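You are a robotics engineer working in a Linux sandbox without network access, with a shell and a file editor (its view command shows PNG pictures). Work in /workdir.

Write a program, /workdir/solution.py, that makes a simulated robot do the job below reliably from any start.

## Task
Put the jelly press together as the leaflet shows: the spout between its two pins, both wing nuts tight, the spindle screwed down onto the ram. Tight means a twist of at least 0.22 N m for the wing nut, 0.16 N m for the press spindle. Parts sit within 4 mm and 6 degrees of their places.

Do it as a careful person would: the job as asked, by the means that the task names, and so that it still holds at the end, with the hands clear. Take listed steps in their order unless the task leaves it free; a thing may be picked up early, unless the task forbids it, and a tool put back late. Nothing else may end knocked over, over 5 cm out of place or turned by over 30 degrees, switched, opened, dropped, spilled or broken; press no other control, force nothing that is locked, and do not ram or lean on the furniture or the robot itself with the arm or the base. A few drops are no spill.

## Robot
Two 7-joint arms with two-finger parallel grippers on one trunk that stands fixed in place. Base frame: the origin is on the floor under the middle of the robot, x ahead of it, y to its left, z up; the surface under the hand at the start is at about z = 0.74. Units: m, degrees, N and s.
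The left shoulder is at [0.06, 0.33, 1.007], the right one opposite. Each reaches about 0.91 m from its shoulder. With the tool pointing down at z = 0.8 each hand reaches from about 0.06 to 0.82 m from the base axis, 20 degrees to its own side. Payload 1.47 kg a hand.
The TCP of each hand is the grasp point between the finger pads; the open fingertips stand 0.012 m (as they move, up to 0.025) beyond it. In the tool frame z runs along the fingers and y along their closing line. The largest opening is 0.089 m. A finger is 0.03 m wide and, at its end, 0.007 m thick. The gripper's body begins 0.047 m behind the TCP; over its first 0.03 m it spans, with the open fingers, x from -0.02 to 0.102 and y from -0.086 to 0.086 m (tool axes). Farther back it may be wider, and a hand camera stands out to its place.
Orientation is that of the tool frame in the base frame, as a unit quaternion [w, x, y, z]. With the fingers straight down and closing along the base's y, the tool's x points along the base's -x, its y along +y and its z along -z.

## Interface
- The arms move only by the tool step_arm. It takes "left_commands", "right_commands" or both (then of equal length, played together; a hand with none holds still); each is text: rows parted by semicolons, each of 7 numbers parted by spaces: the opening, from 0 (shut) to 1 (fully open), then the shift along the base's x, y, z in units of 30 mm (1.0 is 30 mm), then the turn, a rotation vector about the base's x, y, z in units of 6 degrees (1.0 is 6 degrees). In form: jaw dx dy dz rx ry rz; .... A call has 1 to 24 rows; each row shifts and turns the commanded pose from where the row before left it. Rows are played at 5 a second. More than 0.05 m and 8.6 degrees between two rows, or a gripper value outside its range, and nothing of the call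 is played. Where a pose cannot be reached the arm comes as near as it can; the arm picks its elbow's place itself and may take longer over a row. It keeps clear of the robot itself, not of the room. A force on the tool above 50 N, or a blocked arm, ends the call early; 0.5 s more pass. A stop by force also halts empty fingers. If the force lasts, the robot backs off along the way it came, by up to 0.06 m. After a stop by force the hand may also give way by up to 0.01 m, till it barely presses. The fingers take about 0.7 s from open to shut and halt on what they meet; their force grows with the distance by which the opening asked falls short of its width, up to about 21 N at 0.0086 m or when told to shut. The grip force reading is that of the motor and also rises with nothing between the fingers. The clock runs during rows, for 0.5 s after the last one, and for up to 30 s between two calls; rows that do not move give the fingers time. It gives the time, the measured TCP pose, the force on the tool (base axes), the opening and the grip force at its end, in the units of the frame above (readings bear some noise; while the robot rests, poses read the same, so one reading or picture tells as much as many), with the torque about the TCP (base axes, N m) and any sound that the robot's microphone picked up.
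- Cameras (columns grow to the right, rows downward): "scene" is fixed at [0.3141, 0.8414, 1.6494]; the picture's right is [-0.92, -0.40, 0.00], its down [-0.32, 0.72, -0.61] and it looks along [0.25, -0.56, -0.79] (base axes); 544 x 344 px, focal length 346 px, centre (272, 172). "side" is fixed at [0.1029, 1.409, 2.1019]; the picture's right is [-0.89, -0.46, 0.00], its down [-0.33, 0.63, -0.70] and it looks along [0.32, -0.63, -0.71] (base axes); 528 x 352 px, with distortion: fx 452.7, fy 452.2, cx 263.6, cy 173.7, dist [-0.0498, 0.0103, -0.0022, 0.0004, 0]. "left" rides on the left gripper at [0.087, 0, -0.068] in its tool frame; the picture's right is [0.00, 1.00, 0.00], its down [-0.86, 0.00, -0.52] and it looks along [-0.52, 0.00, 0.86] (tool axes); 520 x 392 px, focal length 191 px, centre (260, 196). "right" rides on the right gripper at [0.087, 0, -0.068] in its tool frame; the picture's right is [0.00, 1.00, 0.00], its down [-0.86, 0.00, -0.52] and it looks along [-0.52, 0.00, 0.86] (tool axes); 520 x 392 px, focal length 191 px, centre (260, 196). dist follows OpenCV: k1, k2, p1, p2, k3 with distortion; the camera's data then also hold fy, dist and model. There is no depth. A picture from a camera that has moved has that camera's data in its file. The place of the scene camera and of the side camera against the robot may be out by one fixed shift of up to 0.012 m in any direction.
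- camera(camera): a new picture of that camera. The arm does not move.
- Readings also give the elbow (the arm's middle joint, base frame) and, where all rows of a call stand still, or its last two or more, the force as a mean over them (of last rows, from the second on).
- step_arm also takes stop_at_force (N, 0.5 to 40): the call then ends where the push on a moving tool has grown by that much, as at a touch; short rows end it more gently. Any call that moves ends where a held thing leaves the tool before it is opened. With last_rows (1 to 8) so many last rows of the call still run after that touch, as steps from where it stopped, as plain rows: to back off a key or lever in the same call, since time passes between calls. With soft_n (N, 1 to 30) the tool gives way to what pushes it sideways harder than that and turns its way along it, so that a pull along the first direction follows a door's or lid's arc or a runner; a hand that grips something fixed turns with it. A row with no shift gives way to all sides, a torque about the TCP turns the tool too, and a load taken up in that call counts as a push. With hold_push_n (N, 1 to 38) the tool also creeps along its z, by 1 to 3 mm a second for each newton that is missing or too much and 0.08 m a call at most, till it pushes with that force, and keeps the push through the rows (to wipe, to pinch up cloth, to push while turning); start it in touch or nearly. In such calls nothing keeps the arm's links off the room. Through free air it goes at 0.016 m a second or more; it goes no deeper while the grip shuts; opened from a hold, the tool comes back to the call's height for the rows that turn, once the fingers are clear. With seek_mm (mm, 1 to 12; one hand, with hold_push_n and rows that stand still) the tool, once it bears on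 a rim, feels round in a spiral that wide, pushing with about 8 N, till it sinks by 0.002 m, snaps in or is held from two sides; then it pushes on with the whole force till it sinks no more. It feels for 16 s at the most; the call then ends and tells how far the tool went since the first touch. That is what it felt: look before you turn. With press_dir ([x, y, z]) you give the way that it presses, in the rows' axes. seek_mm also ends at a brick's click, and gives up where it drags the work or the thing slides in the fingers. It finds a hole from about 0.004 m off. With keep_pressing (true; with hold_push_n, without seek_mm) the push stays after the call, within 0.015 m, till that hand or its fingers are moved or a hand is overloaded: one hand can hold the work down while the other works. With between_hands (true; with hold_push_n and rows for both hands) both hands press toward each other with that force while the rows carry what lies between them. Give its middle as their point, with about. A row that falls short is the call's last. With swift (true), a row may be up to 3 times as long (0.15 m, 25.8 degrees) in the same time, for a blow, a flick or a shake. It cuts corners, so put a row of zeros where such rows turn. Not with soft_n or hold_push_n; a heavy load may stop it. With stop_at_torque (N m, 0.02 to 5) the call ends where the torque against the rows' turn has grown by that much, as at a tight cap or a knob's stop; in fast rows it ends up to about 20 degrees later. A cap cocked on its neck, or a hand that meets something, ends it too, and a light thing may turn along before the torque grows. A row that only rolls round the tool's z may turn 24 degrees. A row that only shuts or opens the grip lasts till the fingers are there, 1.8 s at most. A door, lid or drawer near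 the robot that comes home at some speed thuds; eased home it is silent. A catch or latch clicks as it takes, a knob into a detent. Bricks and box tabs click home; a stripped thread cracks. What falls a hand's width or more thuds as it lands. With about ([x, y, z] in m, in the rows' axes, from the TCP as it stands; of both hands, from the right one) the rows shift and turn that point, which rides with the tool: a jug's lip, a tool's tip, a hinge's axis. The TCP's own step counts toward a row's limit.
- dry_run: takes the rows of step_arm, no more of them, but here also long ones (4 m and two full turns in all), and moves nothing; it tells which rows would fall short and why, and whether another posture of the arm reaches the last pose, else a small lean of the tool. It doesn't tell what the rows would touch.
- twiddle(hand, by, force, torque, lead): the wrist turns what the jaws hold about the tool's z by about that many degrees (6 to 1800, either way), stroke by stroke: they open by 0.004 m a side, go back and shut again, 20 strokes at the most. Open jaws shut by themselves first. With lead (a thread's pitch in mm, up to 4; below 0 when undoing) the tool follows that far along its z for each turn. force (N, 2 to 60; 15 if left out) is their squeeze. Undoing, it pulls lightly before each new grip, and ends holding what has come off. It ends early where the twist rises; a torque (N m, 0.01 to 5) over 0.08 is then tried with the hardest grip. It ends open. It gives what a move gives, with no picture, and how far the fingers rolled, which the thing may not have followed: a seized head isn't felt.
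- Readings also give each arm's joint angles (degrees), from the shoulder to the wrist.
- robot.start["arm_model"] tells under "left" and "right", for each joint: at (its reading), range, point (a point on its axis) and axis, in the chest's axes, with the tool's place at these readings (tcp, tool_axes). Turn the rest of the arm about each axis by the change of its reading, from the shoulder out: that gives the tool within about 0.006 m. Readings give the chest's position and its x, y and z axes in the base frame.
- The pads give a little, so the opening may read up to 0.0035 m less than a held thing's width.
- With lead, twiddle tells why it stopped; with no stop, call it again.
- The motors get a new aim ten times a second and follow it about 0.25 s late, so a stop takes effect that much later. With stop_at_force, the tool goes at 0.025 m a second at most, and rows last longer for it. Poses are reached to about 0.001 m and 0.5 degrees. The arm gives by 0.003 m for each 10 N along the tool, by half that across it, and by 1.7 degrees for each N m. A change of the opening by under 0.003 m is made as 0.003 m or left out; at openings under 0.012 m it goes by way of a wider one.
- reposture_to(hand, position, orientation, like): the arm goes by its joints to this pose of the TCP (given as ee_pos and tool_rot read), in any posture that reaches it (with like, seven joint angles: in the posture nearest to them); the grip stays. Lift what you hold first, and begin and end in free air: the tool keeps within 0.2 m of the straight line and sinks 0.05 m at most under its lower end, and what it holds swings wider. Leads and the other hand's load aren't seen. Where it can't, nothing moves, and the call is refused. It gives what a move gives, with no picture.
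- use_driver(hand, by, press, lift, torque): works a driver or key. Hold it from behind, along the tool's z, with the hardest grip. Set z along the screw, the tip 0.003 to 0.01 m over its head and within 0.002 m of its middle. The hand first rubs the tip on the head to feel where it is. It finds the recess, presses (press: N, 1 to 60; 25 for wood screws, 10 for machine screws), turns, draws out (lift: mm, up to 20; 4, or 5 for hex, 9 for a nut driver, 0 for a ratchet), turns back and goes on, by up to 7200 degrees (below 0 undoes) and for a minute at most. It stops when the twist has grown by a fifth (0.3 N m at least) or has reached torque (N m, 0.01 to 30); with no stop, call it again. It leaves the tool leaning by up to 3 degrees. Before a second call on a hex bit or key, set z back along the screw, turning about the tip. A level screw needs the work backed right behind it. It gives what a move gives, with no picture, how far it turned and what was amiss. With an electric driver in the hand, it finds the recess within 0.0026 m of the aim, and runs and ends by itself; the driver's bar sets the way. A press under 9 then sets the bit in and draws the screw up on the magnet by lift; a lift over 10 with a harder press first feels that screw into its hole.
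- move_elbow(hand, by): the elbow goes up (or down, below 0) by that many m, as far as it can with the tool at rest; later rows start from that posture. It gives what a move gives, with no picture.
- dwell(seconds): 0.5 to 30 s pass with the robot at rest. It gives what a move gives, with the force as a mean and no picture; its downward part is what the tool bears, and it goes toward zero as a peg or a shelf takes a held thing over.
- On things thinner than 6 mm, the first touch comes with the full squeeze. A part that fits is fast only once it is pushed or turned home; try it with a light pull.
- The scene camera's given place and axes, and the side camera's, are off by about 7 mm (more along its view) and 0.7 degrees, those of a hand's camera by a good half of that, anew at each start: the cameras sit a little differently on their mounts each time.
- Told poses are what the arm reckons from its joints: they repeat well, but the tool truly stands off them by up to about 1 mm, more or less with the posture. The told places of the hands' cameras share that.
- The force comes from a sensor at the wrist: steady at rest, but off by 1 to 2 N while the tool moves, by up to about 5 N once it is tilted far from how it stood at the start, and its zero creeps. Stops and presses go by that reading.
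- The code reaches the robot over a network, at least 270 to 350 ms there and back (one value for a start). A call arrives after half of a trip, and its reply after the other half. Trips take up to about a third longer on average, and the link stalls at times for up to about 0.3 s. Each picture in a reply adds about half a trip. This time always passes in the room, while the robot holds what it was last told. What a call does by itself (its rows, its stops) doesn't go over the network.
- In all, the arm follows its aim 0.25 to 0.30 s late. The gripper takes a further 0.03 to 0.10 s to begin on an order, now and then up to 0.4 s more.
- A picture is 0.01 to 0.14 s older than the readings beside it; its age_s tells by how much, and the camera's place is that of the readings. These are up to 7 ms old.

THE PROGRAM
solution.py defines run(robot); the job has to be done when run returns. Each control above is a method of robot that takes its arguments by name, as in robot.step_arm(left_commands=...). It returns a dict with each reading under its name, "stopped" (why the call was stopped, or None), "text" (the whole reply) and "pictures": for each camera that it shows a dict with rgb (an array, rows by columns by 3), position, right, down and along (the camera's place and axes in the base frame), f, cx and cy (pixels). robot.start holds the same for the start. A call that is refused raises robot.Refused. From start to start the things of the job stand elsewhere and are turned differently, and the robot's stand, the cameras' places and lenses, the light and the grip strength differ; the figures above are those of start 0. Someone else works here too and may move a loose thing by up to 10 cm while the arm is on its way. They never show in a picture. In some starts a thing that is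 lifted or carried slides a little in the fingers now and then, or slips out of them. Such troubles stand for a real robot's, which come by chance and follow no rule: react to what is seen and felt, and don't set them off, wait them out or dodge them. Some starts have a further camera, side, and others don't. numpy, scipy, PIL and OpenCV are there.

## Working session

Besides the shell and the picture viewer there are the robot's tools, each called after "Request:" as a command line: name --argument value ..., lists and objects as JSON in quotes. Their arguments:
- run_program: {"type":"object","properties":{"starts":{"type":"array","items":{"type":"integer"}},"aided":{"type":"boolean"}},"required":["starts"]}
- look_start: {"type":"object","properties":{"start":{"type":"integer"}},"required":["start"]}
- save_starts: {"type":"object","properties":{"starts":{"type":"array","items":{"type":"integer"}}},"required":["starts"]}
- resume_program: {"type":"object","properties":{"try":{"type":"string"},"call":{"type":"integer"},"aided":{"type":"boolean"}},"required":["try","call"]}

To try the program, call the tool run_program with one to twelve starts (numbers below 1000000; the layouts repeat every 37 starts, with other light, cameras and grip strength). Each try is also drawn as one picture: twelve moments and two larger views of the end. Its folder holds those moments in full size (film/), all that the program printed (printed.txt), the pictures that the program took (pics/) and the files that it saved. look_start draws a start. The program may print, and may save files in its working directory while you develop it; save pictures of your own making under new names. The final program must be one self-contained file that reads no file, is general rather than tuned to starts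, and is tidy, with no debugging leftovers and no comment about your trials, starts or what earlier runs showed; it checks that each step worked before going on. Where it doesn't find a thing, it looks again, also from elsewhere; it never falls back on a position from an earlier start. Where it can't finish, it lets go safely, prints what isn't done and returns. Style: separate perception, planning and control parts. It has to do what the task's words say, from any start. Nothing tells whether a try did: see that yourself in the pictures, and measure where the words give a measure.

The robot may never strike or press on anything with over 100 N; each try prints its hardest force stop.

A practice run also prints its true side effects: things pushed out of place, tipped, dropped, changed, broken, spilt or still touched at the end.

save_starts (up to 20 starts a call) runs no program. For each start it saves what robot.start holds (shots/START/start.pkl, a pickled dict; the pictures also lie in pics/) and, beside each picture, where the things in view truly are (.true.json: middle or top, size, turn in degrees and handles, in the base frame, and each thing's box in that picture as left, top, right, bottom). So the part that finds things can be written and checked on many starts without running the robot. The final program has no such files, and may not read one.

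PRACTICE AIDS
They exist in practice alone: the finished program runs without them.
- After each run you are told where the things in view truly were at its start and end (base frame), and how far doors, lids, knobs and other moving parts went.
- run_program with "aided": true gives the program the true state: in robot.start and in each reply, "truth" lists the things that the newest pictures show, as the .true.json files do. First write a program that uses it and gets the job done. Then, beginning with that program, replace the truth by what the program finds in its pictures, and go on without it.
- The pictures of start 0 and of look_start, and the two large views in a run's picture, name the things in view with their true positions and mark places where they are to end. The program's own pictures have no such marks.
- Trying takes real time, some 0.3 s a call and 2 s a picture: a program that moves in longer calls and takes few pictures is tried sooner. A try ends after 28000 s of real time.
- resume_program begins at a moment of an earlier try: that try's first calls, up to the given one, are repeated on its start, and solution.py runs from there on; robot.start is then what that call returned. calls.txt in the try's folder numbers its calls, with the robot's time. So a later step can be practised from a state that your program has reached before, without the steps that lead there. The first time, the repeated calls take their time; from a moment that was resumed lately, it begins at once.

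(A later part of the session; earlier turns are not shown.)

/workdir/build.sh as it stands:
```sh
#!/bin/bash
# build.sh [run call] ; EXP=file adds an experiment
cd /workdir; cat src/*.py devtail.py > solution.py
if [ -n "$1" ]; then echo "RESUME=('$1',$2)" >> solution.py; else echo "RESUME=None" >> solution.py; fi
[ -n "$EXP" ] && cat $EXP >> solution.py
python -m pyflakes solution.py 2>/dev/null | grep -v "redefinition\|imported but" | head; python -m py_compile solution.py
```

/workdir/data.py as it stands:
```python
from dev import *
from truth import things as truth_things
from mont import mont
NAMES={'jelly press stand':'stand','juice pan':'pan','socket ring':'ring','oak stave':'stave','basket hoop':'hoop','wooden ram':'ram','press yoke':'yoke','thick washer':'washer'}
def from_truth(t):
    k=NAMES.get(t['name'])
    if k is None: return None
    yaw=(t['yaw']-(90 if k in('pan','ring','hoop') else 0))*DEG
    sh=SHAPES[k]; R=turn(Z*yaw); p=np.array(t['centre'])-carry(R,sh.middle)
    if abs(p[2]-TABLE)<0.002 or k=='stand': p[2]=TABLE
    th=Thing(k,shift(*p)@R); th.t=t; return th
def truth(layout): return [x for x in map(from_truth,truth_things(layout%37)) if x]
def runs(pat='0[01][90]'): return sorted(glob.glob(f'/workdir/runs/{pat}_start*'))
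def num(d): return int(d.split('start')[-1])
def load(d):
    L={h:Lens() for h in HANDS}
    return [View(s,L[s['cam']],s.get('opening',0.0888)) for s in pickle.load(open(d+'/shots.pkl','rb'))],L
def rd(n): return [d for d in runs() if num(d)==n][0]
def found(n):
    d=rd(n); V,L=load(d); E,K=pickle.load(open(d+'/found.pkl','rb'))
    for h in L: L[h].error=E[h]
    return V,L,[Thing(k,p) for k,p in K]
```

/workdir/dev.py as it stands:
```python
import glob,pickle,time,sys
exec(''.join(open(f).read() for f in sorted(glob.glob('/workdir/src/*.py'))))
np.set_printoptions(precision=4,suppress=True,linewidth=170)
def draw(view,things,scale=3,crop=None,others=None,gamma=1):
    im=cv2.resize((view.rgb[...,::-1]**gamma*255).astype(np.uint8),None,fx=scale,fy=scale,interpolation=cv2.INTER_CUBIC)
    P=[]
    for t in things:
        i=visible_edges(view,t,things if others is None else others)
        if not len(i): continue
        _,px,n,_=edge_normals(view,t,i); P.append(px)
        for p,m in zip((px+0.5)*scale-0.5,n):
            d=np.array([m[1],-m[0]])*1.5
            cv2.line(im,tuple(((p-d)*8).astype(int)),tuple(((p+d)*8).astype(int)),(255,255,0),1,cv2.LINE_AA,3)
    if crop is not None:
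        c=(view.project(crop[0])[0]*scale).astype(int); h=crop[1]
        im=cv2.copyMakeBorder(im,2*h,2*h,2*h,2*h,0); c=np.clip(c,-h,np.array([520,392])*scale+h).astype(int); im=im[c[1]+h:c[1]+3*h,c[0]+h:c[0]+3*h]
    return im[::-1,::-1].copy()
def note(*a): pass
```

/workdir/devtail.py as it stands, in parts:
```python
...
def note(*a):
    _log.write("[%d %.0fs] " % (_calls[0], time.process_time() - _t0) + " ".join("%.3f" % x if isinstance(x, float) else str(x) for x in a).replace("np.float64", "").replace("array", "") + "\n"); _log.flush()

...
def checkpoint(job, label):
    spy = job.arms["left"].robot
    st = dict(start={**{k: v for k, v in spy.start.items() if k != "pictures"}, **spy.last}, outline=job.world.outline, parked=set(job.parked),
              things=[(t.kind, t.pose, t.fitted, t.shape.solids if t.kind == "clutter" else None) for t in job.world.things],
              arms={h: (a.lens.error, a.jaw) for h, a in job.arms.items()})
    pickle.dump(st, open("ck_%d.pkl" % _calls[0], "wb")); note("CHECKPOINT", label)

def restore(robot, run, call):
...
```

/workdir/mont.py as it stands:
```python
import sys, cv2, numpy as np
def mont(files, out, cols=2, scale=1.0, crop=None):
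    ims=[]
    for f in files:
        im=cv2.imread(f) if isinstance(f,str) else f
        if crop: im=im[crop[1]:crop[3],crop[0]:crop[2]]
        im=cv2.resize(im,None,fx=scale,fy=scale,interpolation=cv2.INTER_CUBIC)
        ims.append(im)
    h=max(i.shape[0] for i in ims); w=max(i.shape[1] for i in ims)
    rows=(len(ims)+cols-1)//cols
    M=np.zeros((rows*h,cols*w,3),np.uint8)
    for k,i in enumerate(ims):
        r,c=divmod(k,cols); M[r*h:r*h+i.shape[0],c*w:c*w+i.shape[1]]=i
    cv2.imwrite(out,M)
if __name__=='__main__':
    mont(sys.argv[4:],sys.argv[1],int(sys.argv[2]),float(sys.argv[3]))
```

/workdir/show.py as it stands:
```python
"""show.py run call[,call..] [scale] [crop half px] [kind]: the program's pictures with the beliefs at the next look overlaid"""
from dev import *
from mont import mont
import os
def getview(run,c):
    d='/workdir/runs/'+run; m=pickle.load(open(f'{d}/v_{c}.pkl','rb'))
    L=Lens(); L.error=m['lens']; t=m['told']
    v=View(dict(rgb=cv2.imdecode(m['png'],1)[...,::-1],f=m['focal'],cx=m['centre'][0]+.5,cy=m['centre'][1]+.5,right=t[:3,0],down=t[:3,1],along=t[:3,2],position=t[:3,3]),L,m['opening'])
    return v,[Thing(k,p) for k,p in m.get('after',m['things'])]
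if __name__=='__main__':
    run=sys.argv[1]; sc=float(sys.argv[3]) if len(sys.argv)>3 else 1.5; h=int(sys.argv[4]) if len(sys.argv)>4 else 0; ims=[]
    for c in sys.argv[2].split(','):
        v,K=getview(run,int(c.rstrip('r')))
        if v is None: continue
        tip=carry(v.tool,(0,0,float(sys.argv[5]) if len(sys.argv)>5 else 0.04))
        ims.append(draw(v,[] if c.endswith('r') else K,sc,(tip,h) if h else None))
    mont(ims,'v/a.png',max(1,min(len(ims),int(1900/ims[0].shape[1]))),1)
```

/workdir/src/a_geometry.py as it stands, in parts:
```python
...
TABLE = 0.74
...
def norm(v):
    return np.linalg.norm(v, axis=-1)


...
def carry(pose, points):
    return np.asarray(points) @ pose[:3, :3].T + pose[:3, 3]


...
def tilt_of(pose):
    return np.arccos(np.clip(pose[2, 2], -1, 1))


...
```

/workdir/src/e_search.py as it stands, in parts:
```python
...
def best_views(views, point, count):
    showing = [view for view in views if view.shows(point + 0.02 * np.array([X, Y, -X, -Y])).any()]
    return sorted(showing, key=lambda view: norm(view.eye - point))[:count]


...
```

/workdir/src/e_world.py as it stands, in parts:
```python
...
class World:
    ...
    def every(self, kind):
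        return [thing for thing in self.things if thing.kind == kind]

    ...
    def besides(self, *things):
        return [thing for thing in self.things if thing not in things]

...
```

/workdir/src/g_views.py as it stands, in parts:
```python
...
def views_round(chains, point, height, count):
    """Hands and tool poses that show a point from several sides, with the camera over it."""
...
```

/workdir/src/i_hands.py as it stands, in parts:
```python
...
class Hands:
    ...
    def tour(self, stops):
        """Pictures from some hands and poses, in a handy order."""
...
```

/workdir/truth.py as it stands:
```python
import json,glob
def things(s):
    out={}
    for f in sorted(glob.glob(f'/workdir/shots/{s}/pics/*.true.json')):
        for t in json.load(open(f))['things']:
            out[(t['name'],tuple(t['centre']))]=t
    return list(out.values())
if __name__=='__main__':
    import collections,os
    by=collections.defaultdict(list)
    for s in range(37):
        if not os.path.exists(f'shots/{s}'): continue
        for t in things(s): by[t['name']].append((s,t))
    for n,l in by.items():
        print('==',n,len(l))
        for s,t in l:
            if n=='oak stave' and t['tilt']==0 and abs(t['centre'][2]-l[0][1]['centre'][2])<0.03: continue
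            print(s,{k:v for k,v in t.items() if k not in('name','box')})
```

```bash
cd /workdir && cat > sv.sh <<'E'
#!/bin/bash
# sv.sh run from count [scale crop]
export OMP_NUM_THREADS=1; cd /workdir; r=$(basename $(ls -d runs/$1* | head -1))
python show.py $r $(ls runs/$r/v_* | sed 's/.*v_//;s/.pkl//' | sort -n | awk -v a=$2 '$1>=a' | head -$3 | tee /dev/stderr | paste -sd,) ${4:-1.2} $5 $6 2>&1 | paste -sd' '
E
chmod +x sv.sh; cat runs/014_start117/log.txt | cut -c1-170; ./sv.sh 014 0 3
```

```text
[62 1s]    . l 23x[  29.7  -47.5 -177.1    0.3    0.3   84.1]  p [568.1 460.9 802.1] F [-0.3, -0.4, 0.1] T [0.06, -0.03, 0.0] w24.5  
[63 1s] confirm pan 0.540 [-0.014 -0.122  0.   ] [ 0.     0.    -0.119]
[63 1s] LEAN 0 3 0.000
[64 1s]    . l 9x[  0.1   0.6 -34.4   0.   -0.2   0.1] {'stop_at_force': 6} p [568.2 461.5 769.1] F [0.0, -0.7, 0.7] T [0.1, 0.0, 0.0] w24.5  
[65 1s]    . l 3x[0. 0. 0. 0. 0. 0.]  p [568.2 461.4 769. ] F [-0.2, -0.7, 2.4] T [0.05, 0.0, 0.14] w5.9  
[66 1s]    . l 3x[0. 0. 0. 0. 0. 0.]  p [568.1 461.4 769. ] F [-0.8, -0.8, 2.8] T [0.09, -0.09, 0.06] w5.9  
[68 1s]    . l 8x[ 0.  0. 30.  0.  0.  0.]  p [568.1 461.3 798.1] F [-0.2, -0.3, -3.5] T [-0.25, -0.15, -0.01] w5.9  
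[69 1s] confirm pan 0.250 [-0.867  0.408 -1.04 ] [-0.661  0.945 -0.001]
[70 1s]    . l 3x[0. 0. 0. 0. 0. 0.]  p [568.1 461.2 798. ] F [-0.1, -0.4, -3.6] T [-0.24, -0.14, 0.0] w5.9  
[71 1s] confirm pan 0.300 [-0.296  0.65  -0.868] [-0.934  0.791  0.119]
[71 1s] PAN [0.531 0.541 0.767] [  1.029   2.844 129.77 ] 2.418
[72 1s]    . l 8x[  0.   0. -30.   0.   0.   0.] {'stop_at_force': 5} p [568.6 461.2 769.2] F [0.2, -0.8, -1.7] T [-0.01, 0.02, 0.0] w5.9  
[73 1s]    . l 3x[0. 0. 0. 0. 0. 0.]  p [568.8 461.3 768.9] F [0.9, -0.2, 2.0] T [0.09, -0.06, -0.02] w23.9  
[74 1s]    . l 4x[ 0.  0. 35.  0.  0.  0.]  p [568.5 461.7 803.1] F [0.2, -0.5, 0.0] T [0.07, 0.04, 0.0] w23.9  
[75 1s]    . l 10x[-1.4  0.6  4.5  0.2 -0.2  0. ]  p [566.4 462.3 807.4] F [0.2, -0.2, -0.4] T [0.03, 0.03, 0.0] w23.9  
[76 1s] confirm pan 0.270 [0.621 0.181 0.   ] [0.    0.    0.163]
[76 1s] LEAN 0 8 0.000
[77 1s]    . l 9x[  1.4   0.2 -34.8   0.1   0.    0. ] {'stop_at_force': 6} p [568.5 462.3 773.6] F [-0.3, -0.1, 0.1] T [0.02, -0.03, -0.01] w23.9  
[78 1s]    . l 3x[0. 0. 0. 0. 0. 0.]  p [568.4 462.1 773.8] F [-1.0, -0.8, 2.8] T [-0.04, 0.09, 0.03] w5.6  
[79 1s]    . l 3x[0. 0. 0. 0. 0. 0.]  p [568.5 462.1 773.8] F [-0.8, -0.6, 2.2] T [0.11, -0.19, 0.02] w5.6  
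[81 1s]    . l 3x[0. 0. 0. 0. 0. 0.]  p [568.3 461.9 772.8] F [0.2, -0.4, -0.3] T [0.06, 0.04, 0.0] w23.9  
[82 1s]    . l 4x[ 0.  0. 35.  0.  0.  0.]  p [568.2 461.9 808.1] F [-0.2, -0.5, -0.6] T [0.07, -0.02, 0.0] w23.9  
[83 1s]    . l 12x[ 1.2 -2.9 -5.8  7.9  3.7 -0.1]  p [569.6 459.5 802.1] F [-0.1, -0.3, -0.2] T [0.06, -0.02, 0.0] w23.9  
[84 1s] confirm pan 0.300 [0.988 0.7   0.   ] [0.    0.    0.436]
[84 1s] LEAN 9 3 -0.156
[85 1s]    . l 9x[  0.8   0.2 -34.8   0.2   0.1  -0. ] {'stop_at_force': 6} p [570.2 459.4 767.4] F [-0.6, 0.1, 1.4] T [-0.02, 0.01, 0.0] w23.9  
[86 1s]    . l 3x[0. 0. 0. 0. 0. 0.]  p [570.6 459.3 767.7] F [-1.1, 0.0, 2.5] T [-0.22, -0.1, 0.0] w7.2  
[87 1s]    . l 3x[0. 0. 0. 0. 0. 0.]  p [570.6 459.2 767.8] F [-0.9, -0.1, 2.7] T [-0.22, -0.1, 0.0] w7.2  
[89 1s]    . l 3x[0. 0. 0. 0. 0. 0.]  p [570.4 459.3 767.3] F [-0.2, 0.1, 0.6] T [0.06, -0.02, -0.01] w23.6  
[90 1s]    . l 4x[ 0.  0. 35.  0.  0.  0.]  p [570.2 458.8 802.5] F [-0.2, -0.3, -0.5] T [0.06, -0.02, 0.0] w23.6  
[91 1s]    . l 14x[ -2.7   7.6  -0.1 -15.6  -7.   -0. ]  p [567.  466.4 800.9] F [-0.2, -0.2, -0.1] T [0.03, 0.0, 0.01] w23.6  
[92 1s] confirm pan 0.230 [ 0.202 -0.397  0.   ] [0.    0.    0.147]
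[92 1s] LEAN -8 3 0.139
[93 1s]    . l 9x[  0.7  -0.4 -33.5  -0.1   0.2  -0. ] {'stop_at_force': 6} p [568.  465.9 771.1] F [0.0, -0.5, 0.1] T [0.08, 0.0, 0.01] w23.6 stopped in row 9 (left hand
[94 1s]    . l 3x[0. 0. 0. 0. 0. 0.]  p [567.9 466.  771.3] F [0.5, -1.3, 0.2] T [0.23, 0.22, 0.04] w7.2  
[95 1s]    . l 3x[0. 0. 0. 0. 0. 0.]  p [567.7 466.2 771.2] F [-0.6, -0.2, 0.0] T [0.34, 0.1, 0.09] w7.2  
[97 1s]    . l 3x[0. 0. 0. 0. 0. 0.]  p [568.  466.  771.1] F [-0.4, 0.4, 1.7] T [0.09, 0.06, -0.01] w24.5  
[98 1s]    . l 4x[ 0.  0. 35.  0.  0.  0.]  p [567.4 465.5 805.4] F [-0.1, -0.1, -0.4] T [0.01, -0.01, 0.0] w24.5  
[99 1s]    . l 11x[ 1.7 -2.6 -2.7  7.2  3.3 -0.1]  p [569.7 463.7 802.9] F [-0.2, -0.6, -0.2] T [0.09, -0.02, 0.0] w24.5  
[100 1s] confirm pan 0.250 [0.239 0.532 0.   ] [0.   0.   0.34]
[100 1s] LEAN 0 3 0.000
[101 1s]    . l 10x[ -0.3  -0.2 -35.3  -0.    0.2   0.1] {'stop_at_force': 6} p [569.8 463.4 769.2] F [-0.9, 0.1, 2.2] T [0.05, 0.04, 0.01] w24.5  
[102 1s]    . l 3x[0. 0. 0. 0. 0. 0.]  p [569.9 463.1 769.3] F [-1.7, -0.4, 3.8] T [0.03, 0.08, 0.02] w5.6  
[103 1s]    . l 3x[0. 0. 0. 0. 0. 0.]  p [569.8 463.1 769.3] F [-2.0, -0.8, 3.8] T [0.12, -0.07, 0.0] w5.6  
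[105 1s]    . l 8x[ 0.  0. 30.  0.  0.  0.]  p [570.1 463.6 798.4] F [-0.3, -0.4, -4.0] T [-0.22, -0.17, 0.01] w5.9  
[106 1s] confirm pan 0.230 [-0.028  0.143 -0.377] [0.113 0.139 0.157]
[107 1s]    . l 3x[0. 0. 0. 0. 0. 0.]  p [570.1 463.6 798.3] F [-0.2, -0.2, -3.7] T [-0.26, -0.15, 0.01] w5.9  
[108 1s] confirm pan 0.240 [-0.239  0.19  -0.44 ] [0.097 0.306 0.135]
[108 1s] PAN [0.534 0.544 0.768] [  0.446   0.224 131.176] 0.397
[109 1s]    . l 8x[  0.   0. -30.   0.   0.   0.] {'stop_at_force': 5} p [570.  463.6 769.2] F [0.1, -0.1, -1.7] T [0.01, 0.11, 0.03] w5.6  
[110 1s]    . l 3x[0. 0. 0. 0. 0. 0.]  p [570.2 463.7 769. ] F [1.2, -0.7, 2.0] T [0.05, 0.01, 0.01] w23.6  
[111 1s]    . l 4x[ 0.  0. 35.  0.  0.  0.]  p [569.4 463.4 803.7] F [-0.2, -0.2, -0.6] T [0.04, -0.02, 0.0] w23.9  
63
67
69
```

View /workdir/v/a.png

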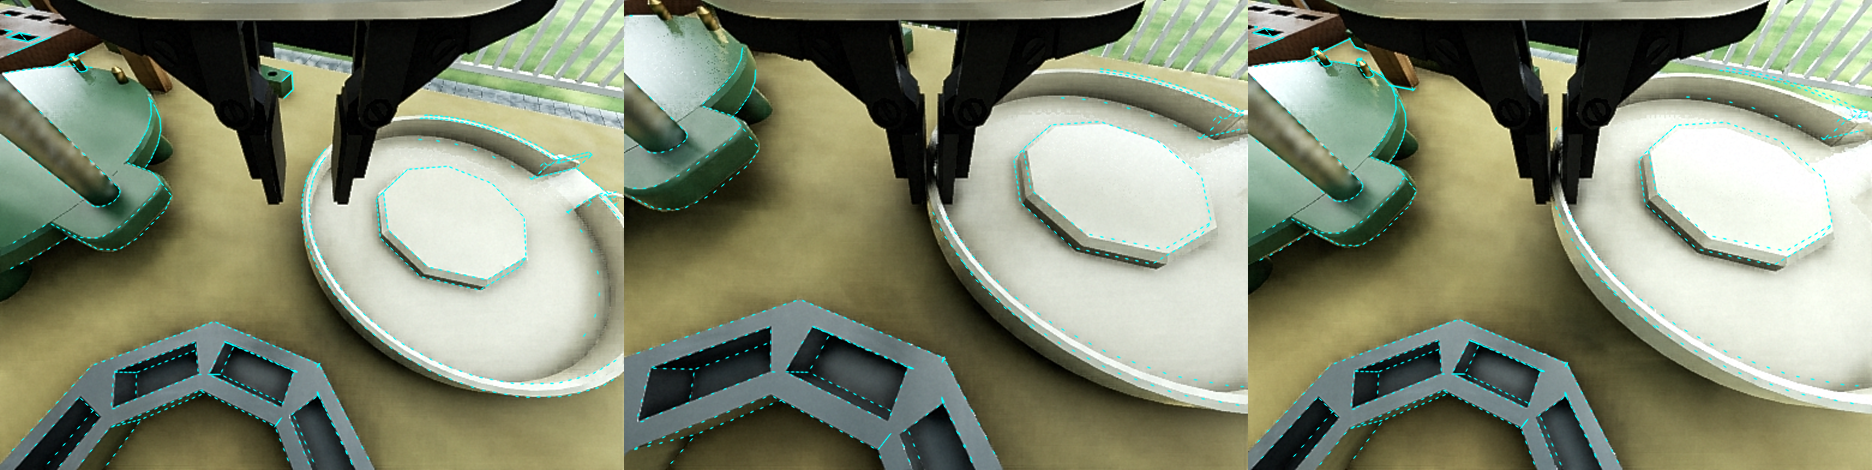

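```bash
cd /workdir && export OMP_NUM_THREADS=1; python - <<'E'
from show import *
v,K=getview('014_start117',63); p=[t for t in K if t.kind=='pan'][0]
a=draw(v,[p],5,(p.middle,450))
v,K=getview('013_start117',63); p=[t for t in K if t.kind=='pan'][0]
b=draw(v,[p],4,(p.middle,450))
mont([a,b],'v/a.png',2,1)
E
cat pm.py | head -60
```

```text
# parametric dev models
def holed(r,outer_r,lo,hi,at=(0,0),n=12):
    return wall(polygon(r,n)+at,polygon(outer_r,n)+at,lo,hi)
def m_ring(ai=44,ao=68,s0=50.5,s1=63.5,sw=16,h=18,fl=3):
    t=np.tan(20*DEG)
    q=lambda a,b:[(a,-a*t),(a,a*t),(b,b*t),(b,-b*t)]
    return repeated([prism(q(ai,s0),0,h),prism(q(s1,ao),0,h),prism(q(s0,s1),0,fl)]+[prism([(s0,k*sw),(s1,k*sw),(s1,k*s1*t),(s0,k*s0*t)],fl,h) for k in(1,-1)],9)
def m_hoop(ai=60.5,ao=64.5,h=16): return wall(polygon(ai,9),polygon(ao,9),0,h)
def m_pan(ri=87,ro=91,h=20,fl=4,ab=41,hb=12,sl=122,wi=15,wo=18,hs=20):
    a=np.linspace(np.arcsin(wi/ri),2*np.pi-np.arcsin(wi/ri),35); b=np.linspace(np.arcsin(wi/ro),2*np.pi-np.arcsin(wi/ro),35)
    rim=wall(ri*np.c_[np.cos(a),np.sin(a)],ro*np.c_[np.cos(b),np.sin(b)],0,h)[1:]
    return rim+[lathe((ri+1,0),(ri+1,fl),sides=36),prism(polygon(ab,9),fl,hb),box((80,sl),(-wi,wi),(0,fl))]+[box((ri,sl),(k*wi,k*wo),(0,hs)) for k in(1,-1)]
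def m_stand(r=100,lo=24,top=38,px=112,pr=8,ph=160,sr=4,sh=190,ex=132,ew=24,ec=10,p1x=23,p1y=96,p2x=62,p2y=-73,pinr=3.5,pinh=10,pint=14,elo=24):
    s=[lathe((r,lo),(r,top),sides=40)]
    for k in(1,-1):
        s+=[prism([(k*x,y*m) for x,y in[(90,ew),(ex-ec,ew),(ex-0.3*ec,ew-0.3*ec),(ex,ew-ec)] for m in(1,-1)],elo,top),lathe((pr,top),(pr,ph),at=(k*px,0),sides=16),lathe((sr,ph),(sr,sh),at=(k*px,0),sides=12)]
        s+=[lathe((pinr,top),(pinr,top+pinh),(1.2,top+pint),at=at,sides=8) for at in((k*p1x,-p1y),(k*p2x,-p2y))]
    return s
def m_yoke(L=128,w0=18,w1=11,xk=20,h=16,hx=112,hr=5,br=14,bi=5.5,bh=22):
    w=lambda x:w0+(w1-w0)*(x-xk)/(L-xk)
    s=holed(bi,br,0,bh,n=16)
    for k in(1,-1):
        s+=[prism([(k*x,m*y) for x,y in[(8,w0),(xk,w0),(hx-6,w(hx-6))] for m in(1,-1)],0,h),prism([(k*x,m*w(x)) for x in(hx+6,L) for m in(1,-1)],0,h),box((-8,8),(k*8,k*w0),(0,h))]
        s+=[prism([(k*x,m*y) for x in(hx-6,hx+6) for y in(6,w(x))],0,h) for m in(1,-1)]
        s+=holed(hr,8.6,0,h,(k*hx,0))
    return s
def m_ram(r=48,h=14,sr=14,cr=15,ch=91,top=96): return [lathe((r,0),(r,h),sides=32),lathe((sr,h),(sr,ch)),lathe((cr,ch),(cr,top))]
def m_stave(w=15.5,t=6,hb=79,tw=14,tt=3,hc=91,cw=12,ct=1.5,top=95):
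    return [box((-w,w),(-t,t),(0,hb)),np.vstack([box((-tw,tw),(-tt,tt),(hb,hc)),box((-cw,cw),(-ct,ct),(top,))])]
def m_washer(ri=4.3,ro=11,h=4): return holed(ri,ro,0,h,n=16)
def m_pan(ri=87,ro=91,rb=86,rbi=82,h=20,fl=4,ab=41,hb=12,sl=122,wi=15,wo=18,hs=17,ft=3):
    def arc(r,z):
        a=np.linspace(np.arcsin(wi/r),2*np.pi-np.arcsin(wi/r),35); return np.c_[r*np.cos(a),r*np.sin(a),0*a+z]*MM
    A=np.array([arc(ri,h),arc(ro,h),arc(rb,0),arc(rbi,0)])
    rim=[A[:,i:i+2].reshape(-1,3) for i in range(34)]
    return rim+[lathe((rbi+2,0),(rbi+2,fl),sides=36),prism(polygon(ab,9),fl,hb),box((80,sl),(-wi,wi),(0,fl))]+[box((rbi+1,sl),(k*wi,k*wo),(0,hs)) for k in(1,-1)]
def m_board(L=125,w=36,h=6,bx=97,bw=25,bh=31,r0=-4,r1=60,rw=4,rh=16,hr=7):
    return [box((-L,L),(-w,w),(0,h)),box((bx-bw,bx+bw),(-bw,bw),(h,bh)),box((r0,r1),(-rw,rw),(h,rh))]
def m_rack(L=70,W=75,h=22,px=50,py=46,sx=6.75,sy=16.5):
    xs=[-L,-px-sx,-px+sx,-sx,sx,px-sx,px+sx,L]; ys=[-W,-py-sy,-py+sy,-sy,sy,py-sy,py+sy,W]
    return [box(xs[i:i+2],(-W,W),(0,h)) for i in range(0,8,2)]+[box(xs[i:i+2],ys[j:j+2],(0,h)) for i in range(1,7,2) for j in range(0,8,2)]
def m_nut(rb=9,rt=7.5,h=14,ri=4,t=2,r0=7,z0=3,r1=20,z1=12,r2=22,z2=23,r3=14,z3=25,r4=6,z4=13):
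    n=12; a,b,c=polygon(ri,n),polygon(rb,n),polygon(rt,n)
    hub=[MM*np.array([(*p[j],z) for p,z in((a,0),(a,h),(b,0),(c,h)) for j in(i-1,i)]) for i in range(n)]
    return hub+[MM*np.array([(k*r,y,z) for r,z in((r0,z0),(r1,z1),(r2,z2),(r3,z3),(r4,z4)) for y in(-t,t)]) for k in(1,-1)]
def m_spindle(sr=6,sl=63,R=25,rv=21,kh=16,wt=4):
    lobe=[(0,0),(rv*np.cos(30*DEG),-rv/2),(R,-wt),(R,wt),(rv*np.cos(30*DEG),rv/2)]
    return [lathe((sr,0),(sr,sl),sides=12)]+repeated([prism(lobe,sl,sl+kh)],6)
```

View /workdir/v/a.png

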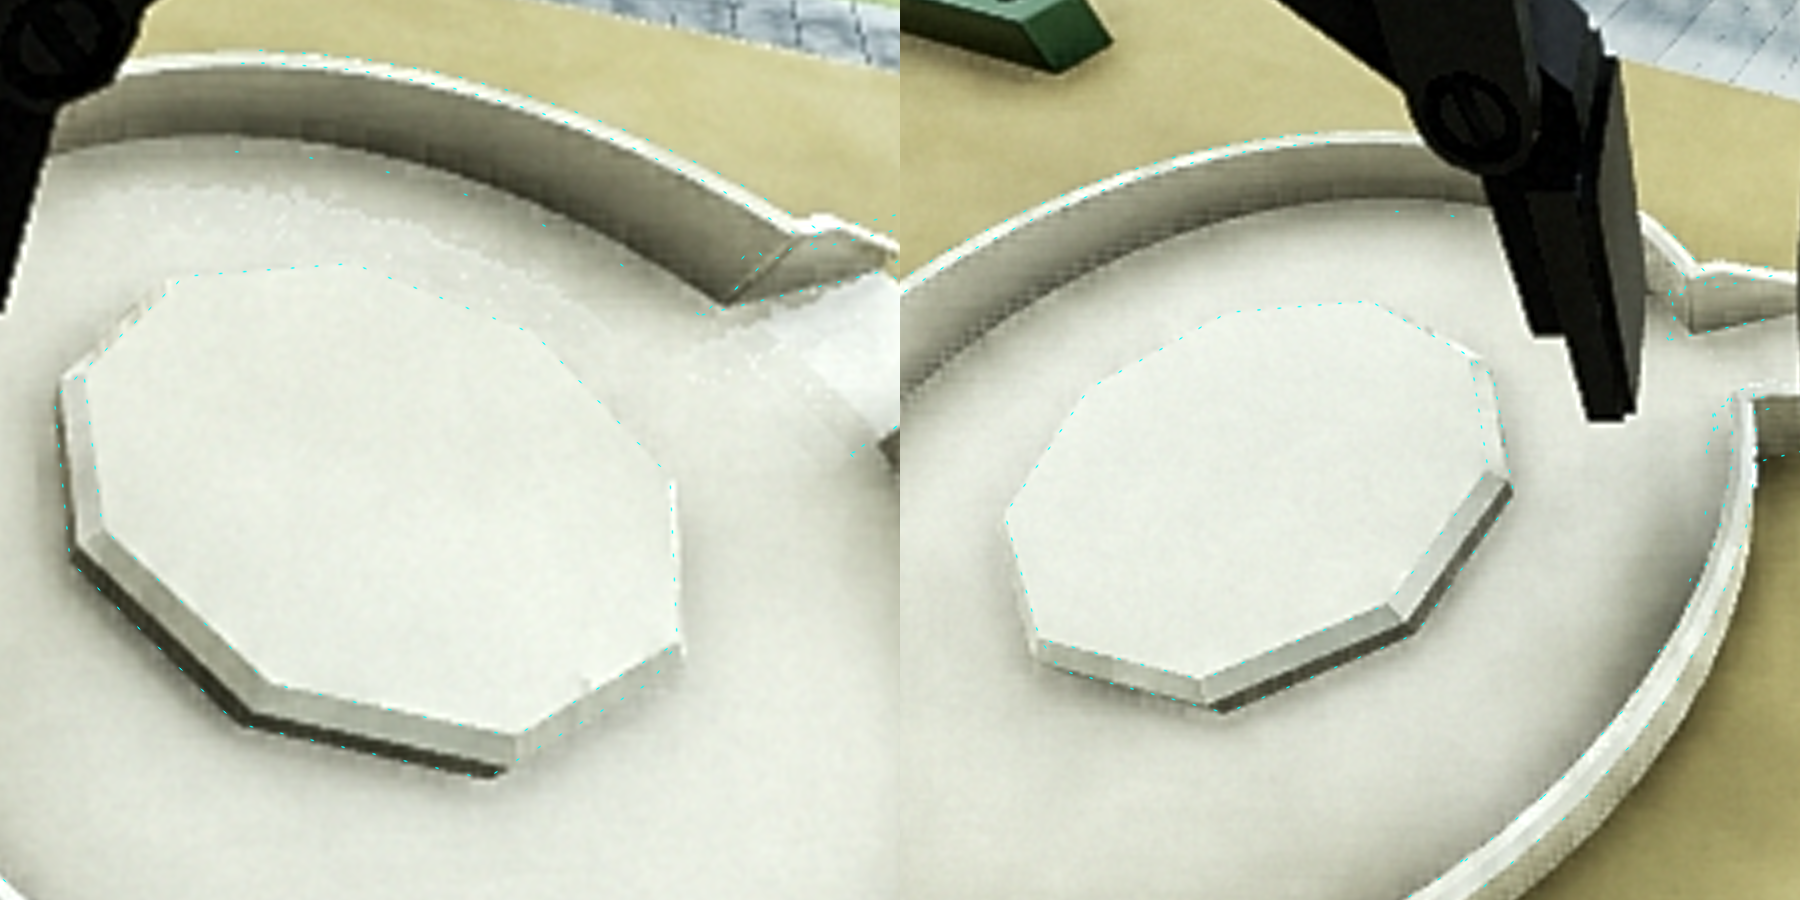

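```bash
cd /workdir && cat dims.py | head -70; cat d4.py | head -30; cat mont.py
```

```text
from dev import *
exec(open('pm.py').read())
import inspect
from geo import shots
from mont import mont
def defaults(f): return {k:v.default for k,v in inspect.signature(f).parameters.items()}
def make(f,d,pose,sp=3*MM):
    t=Thing(f.__name__,pose,Shape(f(**d),sp)); t.f=f; t.d=dict(d); t.sp=sp; return t
def fitdims(things,views,free,spreads=FLAT,others=(),reach=1.2,it=3,prior=2.0):
    """things share one model; refine dims with poses"""
    t0=things[0]
    for _ in range(it):
        sh=t0.shape; V=sh.corners
        # each edge sample as interpolation of two corners
        A=np.zeros((len(sh.edges),2),int); T=np.zeros(len(sh.edges))
        for k,(p,a) in enumerate(zip(sh.edges,sh.along)):
            s=(V-p)@a; on=norm(V-p-s[:,None]*a)<1e-7
            i=np.flatnonzero(on&(s<0)); j=np.flatnonzero(on&(s>0)); i=i[s[i].argmax()]; j=j[s[j].argmin()]
            A[k]=i,j; T[k]=-s[i]/(s[j]-s[i])
        D=[]
        for n in free:
            dv=(np.vstack(t0.f(**{**t0.d,n:t0.d[n]+0.01}))-V)/0.01
            D.append(dv[A[:,0]]*(1-T[:,None])+dv[A[:,1]]*T[:,None])
        D=np.array(D); N=len(free)+6*len(things); H=np.zeros((N,N)); g=np.zeros(N); res=[]
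        for k,t in enumerate(things):
            for v in views:
                i=visible_edges(v,t,[*things,*others])
                if len(i)<4: continue
                p,px,n,sl=edge_normals(v,t,i); o,c=find_edges(v,px,n,reach)
                w=c**2/(c**2+0.05)/(1+(o/(0.6*reach))**2)**2
                R=np.zeros((len(i),N)); R[:,:len(free)]=np.einsum('dnj,nj->nd',D[:,i]@t.pose[:3,:3].T,sl); R[:,len(free)+6*k:len(free)+6*k+6]=twist_rows(sl,p,t.middle)
                H+=R.T@(R*w[:,None]); g+=R.T@(o*w); res+=list(o[c>0.2])
        s=np.r_[[prior]*len(free),np.tile(spreads,len(things))]
        C=np.linalg.inv(H*np.outer(s,s)+np.eye(N)); st=s*(C@(g*s)); sd=s*np.sqrt(np.diag(C))
        for n,x in zip(free,st): t0.d[n]+=x
        sh=Shape(t0.f(**t0.d),t0.sp)
        for k,t in enumerate(things):
            t.pose=twisted(t.pose,st[len(free)+6*k:len(free)+6*k+6],t.middle); t.shape=sh; t.d=t0.d
    print(t0.kind,' '.join('%s=%.2f(%.2f)'%(n,t0.d[n],e) for n,e in zip(free,sd)),'mad',np.median(np.abs(res)).round(2))
from d3 import *
VV=V[18:]
board=make(m_board,defaults(m_board),place(0.446,-0.25,0.74,0))
rack=make(m_rack,defaults(m_rack),place(0.385,-0.10,0.74,0))
nut=make(m_nut,defaults(m_nut),place(0.400,-0.25,0.746,90*DEG),1.5*MM)
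w1=make(m_washer,defaults(m_washer),place(0.451,-0.25,0.756),1.5*MM); w2=make(m_washer,defaults(m_washer),place(0.494,-0.25,0.756),1.5*MM); w2.shape=w1.shape
sp=make(m_spindle,defaults(m_spindle),place(0.542,-0.25,0.746,30*DEG),2*MM)
B=A+[board,rack,nut,w1,w2,sp]
if __name__=='__main__':
  for v in V: v.rgb=v.rgb**1.3
  fit([board,rack,nut],VV,others=B); fit([w1,w2],VV,ROUND+[0,0,.003,0,0,0],others=B); fit([sp],VV,FLAT+[0,0,.01,0,0,0],others=B)
  for reach in(2.5,1.2):
    fitdims([board],VV,['L','w','h','bx','bw','bh','r0','r1','rw','rh'],others=B,reach=reach)
    fitdims([rack],VV,list(rack.d),others=B,reach=reach)
    fitdims([nut],VV,list(nut.d),others=B,reach=reach*0.7)
    fitdims([w1,w2],VV,list(w1.d),spreads=ROUND,others=B,reach=reach*0.7)
    fitdims([sp],VV,list(sp.d),others=B,reach=reach,spreads=FLAT+[0,0,0,.03,.03,0])
  for t in B[-6:]: print(t.kind,origin(t.pose),yaw_of(t.pose)/DEG,tilt_of(t.pose)/DEG)
  pickle.dump([(t.kind,t.d,t.pose) for t in B[-6:]],open('d4.pkl','wb'))
  mont([draw(V[i],[t],6,(t.middle,220),B,0.5) for t,I in((nut,(18,19,24,25)),(sp,(19,21,22,29))) for i in I],'v/a.png',4)
import sys, cv2, numpy as np
def mont(files, out, cols=2, scale=1.0, crop=None):
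    ims=[]
    for f in files:
        im=cv2.imread(f) if isinstance(f,str) else f
        if crop: im=im[crop[1]:crop[3],crop[0]:crop[2]]
        im=cv2.resize(im,None,fx=scale,fy=scale,interpolation=cv2.INTER_CUBIC)
        ims.append(im)
    h=max(i.shape[0] for i in ims); w=max(i.shape[1] for i in ims)
    rows=(len(ims)+cols-1)//cols
    M=np.zeros((rows*h,cols*w,3),np.uint8)
    for k,i in enumerate(ims):
        r,c=divmod(k,cols); M[r*h:r*h+i.shape[0],c*w:c*w+i.shape[1]]=i
    cv2.imwrite(out,M)
if __name__=='__main__':
    mont(sys.argv[4:],sys.argv[1],int(sys.argv[2]),float(sys.argv[3]))
```

```bash
cd /workdir && export OMP_NUM_THREADS=1; python - <<'E'
from data import *
ims=[]
for n in (117,113,119,142):
    V,L,K=found(n); p=[t for t in K if t.kind=='pan'][0]
    s=carry(p.pose,(0.1,0,0.01))
    for v in best_views(V,s,3): ims.append(draw(v,[],9,(s,200)))
mont(ims,'v/a.png',4,1)
E
```

```text
(no output)
```

View /workdir/v/a.png

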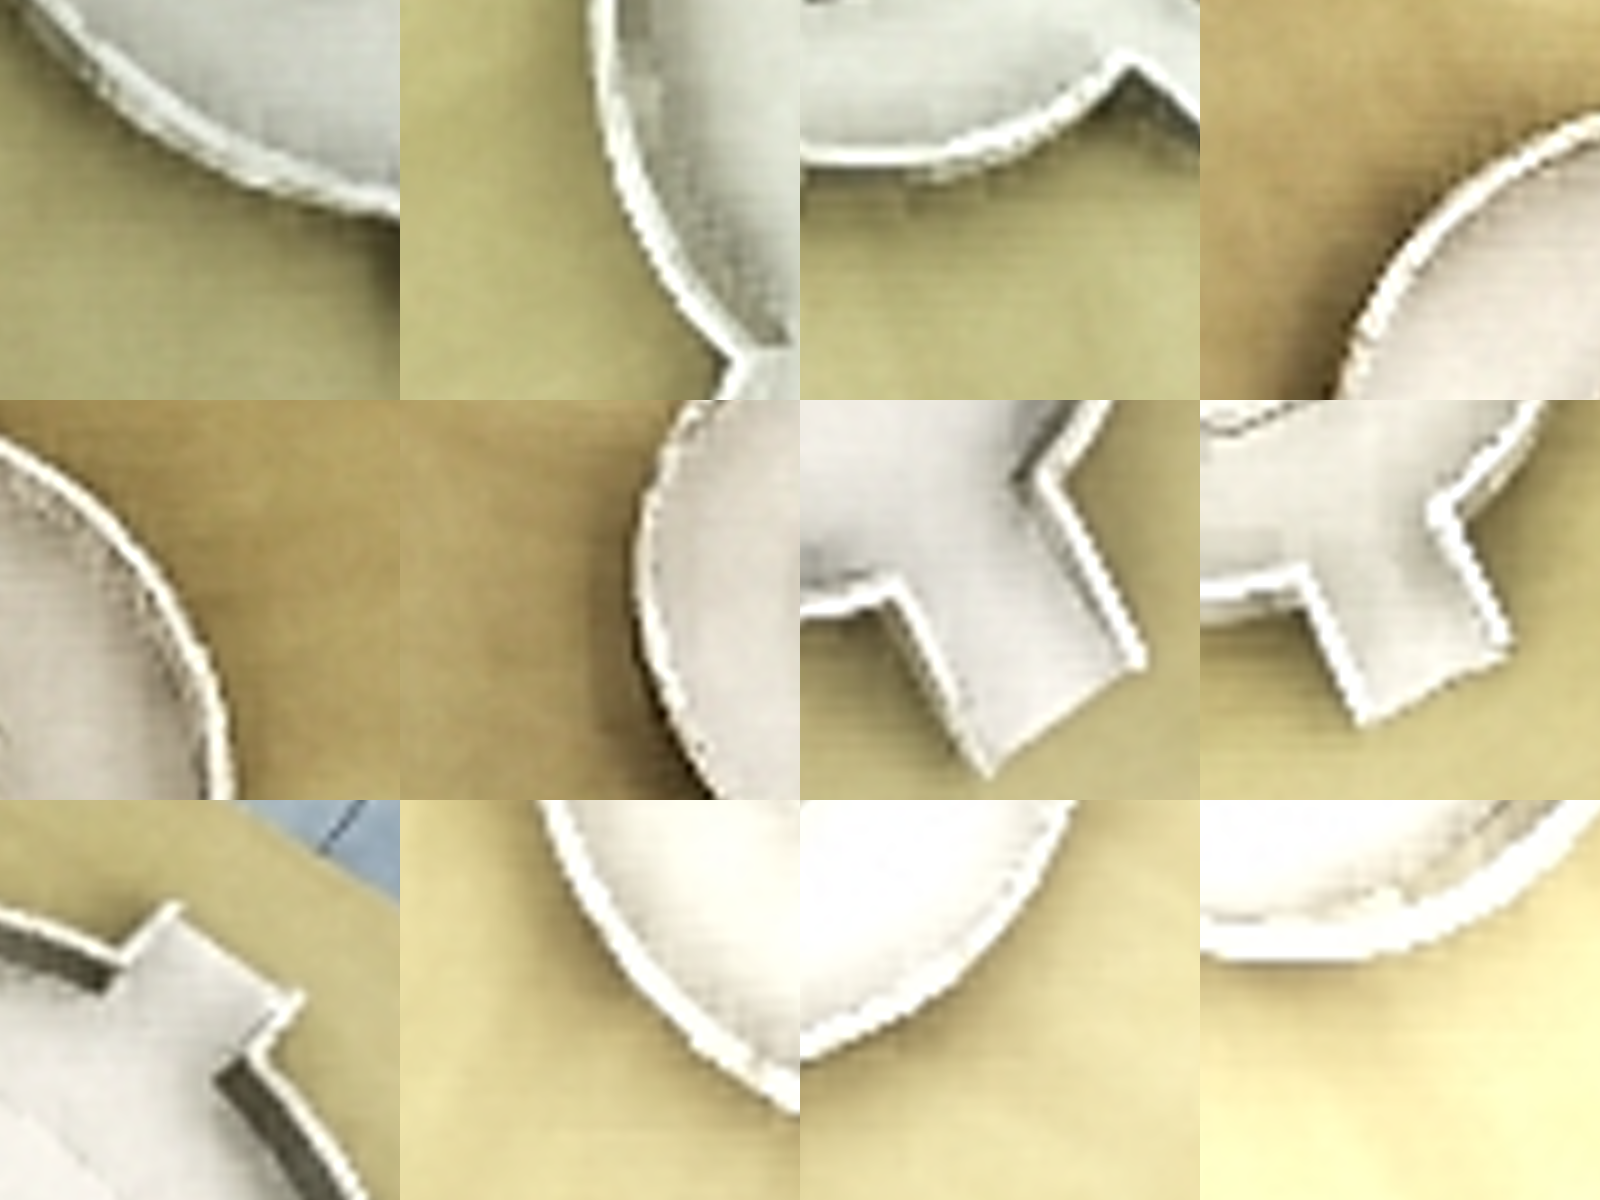

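```bash
cd /workdir && cat > e2.py <<'E'

def experiment(robot):
    job = restore(robot, "012_start117", 61)
    w = job.world
    board = w.every("board")[0]
    stand = w.every("stand")[0]
    staves = sorted([t for t in w.every("stave") if tilt_of(t.pose) < 0.1], key=lambda t: -min(norm((t.middle - o.middle)[:2]) for o in w.besides(t) if o.kind == "stave"))
    T = [(carry(w.every("pan")[0].pose, (0.03, 0, 0)), 0.085), (w.every("ring")[0].middle, 0.06), (w.every("yoke")[0].middle, 0.12), (w.every("ram")[0].middle, 0.13),
         (w.every("hoop")[0].middle, 0.11), (staves[0].middle, 0.13), (carry(board.pose, (-0.06, 0, 0)), 0.1), (carry(board.pose, (0.03, 0, 0)), 0.06), (w.every("spindle")[0].middle, 0.09), (stand.middle, 0.15)]
    for p, h in T:
        note("TARGET", p)
        for extra in (0, 0.04):
            stops = views_round(job.chains, p, TABLE + h + extra, 6)
            got = job.tour(stops)
            if len(got) >= 4: break
    checkpoint(job, "end")
E
EXP=e2.py ./build.sh
```

```text
(no output)
```

Request:
resume_program --try "012_start117" --call 61

```text
start 117: the program crashed; ended at 463 s after 116 calls; force stops 0; side effects: none; picture: runs/015_start117/film.png
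truly, at the start (base frame, m): jelly press stand middle [0.615, 0.25, 0.835], turned -90.0 degrees; juice pan middle [0.46, 0.546, 0.75], turned -141.0 degrees; socket ring middle [0.712, 0.478, 0.749], turned -86.0 degrees; oak stave middle [0.604, -0.001, 0.787], turned -142.0 degrees; oak stave middle [0.38, -0.053, 0.787], turned 96.0 degrees; oak stave middle [0.756, 0.268, 0.787], turned 94.0 degrees; oak stave middle [0.581, 0.053, 0.787], turned 4.0 degrees; oak stave middle [0.444, -0.07, 0.787], turned -175.0 degrees; oak stave middle [0.474, 0.244, 0.787], turned 94.0 degrees; oak stave middle [0.382, 0.062, 0.755], turned 104.0 degrees; oak stave middle [0.575, -0.23, 0.787], turned 0.0 degrees; oak stave middle [0.527, -0.29, 0.787], turned 122.0 degrees; basket hoop middle [0.723, 0.006, 0.748], turned -20.0 degrees; wooden ram middle [0.682, 0.696, 0.788], turned 57.0 degrees; press yoke middle [0.423, 0.247, 0.751], turned -93.0 degrees; thick washer middle [0.551, -0.14, 0.758], turned -90.0 degrees
truly, at the end (base frame, m): jelly press stand middle [0.615, 0.25, 0.835], turned -90.0 degrees; juice pan middle [0.523, 0.553, 0.75], turned -140.0 degrees; socket ring middle [0.712, 0.478, 0.749], turned -86.0 degrees; oak stave middle [0.604, -0.001, 0.787], turned -142.0 degrees; oak stave middle [0.38, -0.053, 0.787], turned 96.0 degrees; oak stave middle [0.756, 0.268, 0.787], turned 94.0 degrees; oak stave middle [0.581, 0.053, 0.787], turned 4.0 degrees; oak stave middle [0.444, -0.07, 0.787], turned -175.0 degrees; oak stave middle [0.474, 0.244, 0.787], turned 94.0 degrees; oak stave middle [0.382, 0.062, 0.755], turned 104.0 degrees; oak stave middle [0.575, -0.23, 0.787], turned 0.0 degrees; oak stave middle [0.527, -0.29, 0.787], turned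 122.0 degrees; basket hoop middle [0.723, 0.006, 0.748], turned -20.0 degrees; wooden ram middle [0.682, 0.696, 0.788], turned 57.0 degrees; press yoke middle [0.423, 0.247, 0.751], turned -93.0 degrees; thick washer middle [0.551, -0.14, 0.758], turned -90.0 degrees
Traceback (most recent call last):
  File "solution.py", line 1910, in run
    if "experiment" in globals(): return experiment(robot)
                                         ~~~~~~~~~~^^^^^^^
  File "solution.py", line 1928, in experiment
    got = job.tour(stops)
  File "solution.py", line 1659, in tour
    arm = self.use(hand)
  File "solution.py", line 1646, in use
    self.park(other)
    ~~~~~~~~~^^^^^^^
  File "solution.py", line 1639, in park
    self.go(arm, tool_pose((0.3, side * 0.55, SURVEY_HEIGHT + 0.02), side * 130 * DEG))
    ~~~~~~~^^^^^^^^^^^^^^^^^^^^^^^^^^^^^^^^^^^^^^^^^^^^^^^^^^^^^^^^^^^^^^^^^^^^^^^^^^^^
  File "solution.py", line 1633, in go
    raise Trouble(f"the {arm.hand} hand finds no clear way")
<run_path>.Trouble: the right hand finds no clear way
```

```bash
cd /workdir && grep -c . runs/015_start117/log.txt; grep -n TARGET runs/015_start117/log.txt; tail -12 runs/015_start117/log.txt | cut -c1-170; ls runs/015_start117/v_* | wc -l
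```

```text
78
1:[61 0s] TARGET [0.514 0.564 0.74 ]
9:[74 1s] TARGET [0.708 0.477 0.749]
19:[89 1s] TARGET [0.423 0.246 0.751]
28:[103 1s] TARGET [0.682 0.696 0.788]
35:[115 2s] TARGET [0.719 0.004 0.748]
49:[134 2s] TARGET [0.756 0.268 0.788]
61:[150 3s] TARGET [ 0.485 -0.14   0.74 ]
73:[167 3s] TARGET [ 0.575 -0.14   0.74 ]
[157 3s]    . r 6x[  0.8  -0.  -99.5   0.1  -0.1   0.1]  p [ 495.1 -123.6  839.9] F [0.7, 0.1, -0.1] T [-0.03, 0.09, 0.0] w88.7  
[159 3s]    . r 13x[  9.5 -16.6   0.1   0.   -0.1 -59.9]  p [ 504.9 -140.1  839.9] F [0.3, 0.1, -0.1] T [-0.01, 0.04, 0.01] w88.7  
[161 3s]    . r 13x[-10.3 -17.4   0.1   0.1  -0.1 -60.1]  p [ 494.5 -157.2  841. ] F [0.4, 0.2, -0.1] T [-0.04, 0.07, 0.01] w88.7  
[163 3s]    . r 13x[-19.9  -0.3  -1.    0.4  -0.1 -60.3]  p [ 474.1 -157.   839.3] F [0.6, 0.0, -0.1] T [0.0, 0.1, 0.0] w88.7  
[165 3s]    . r 22x[  0.3  21.4  28.   -0.3   0.2 150.1]  p [ 475.  -135.7  867.7] F [0.2, 0.0, -0.1] T [-0.01, 0.04, -0.01] w88.7  
[166 3s]    . r 15x[ -0.4  12.9 -27.7  -0.2   0.1  90.1]  p [ 474.3 -121.9  840.4] F [0.3, -0.4, -0.1] T [0.06, 0.05, 0.01] w88.7  
[167 3s] TARGET [ 0.575 -0.14   0.74 ]
[168 3s]    . r 10x[ 90.3  -0.9 -40.4   0.    0.3   0.3]  p [ 563.7 -122.4  799.7] F [0.2, -0.1, 0.1] T [0.0, 0.03, 0.01] w88.7  
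[170 3s]    . r 17x[ 20.9  -0.4   0.3   0.   -0.3 -60.3]  p [ 585.1 -124.   800.6] F [0.7, -0.1, -0.1] T [0.0, 0.1, -0.02] w88.7  
[172 3s]    . r 17x[  9.5 -16.1  -0.6   0.   -0.1 -60.1]  p [ 594.2 -139.7  799.5] F [0.4, 0.1, -0.3] T [-0.03, 0.05, 0.01] w88.7  
[174 3s]    . r 17x[ -9.6 -17.7   0.5   0.2  -0.1 -60. ]  p [ 585.4 -157.   800. ] F [0.6, 0.0, -0.2] T [-0.02, 0.09, 0.01] w88.7  
[176 3s]    . r 17x[-20.8  -0.4   0.    0.4  -0.1 -60.1]  p [ 564.7 -158.1  800. ] F [0.4, 0.0, 0.0] T [-0.01, 0.07, 0.01] w88.7  
46
```

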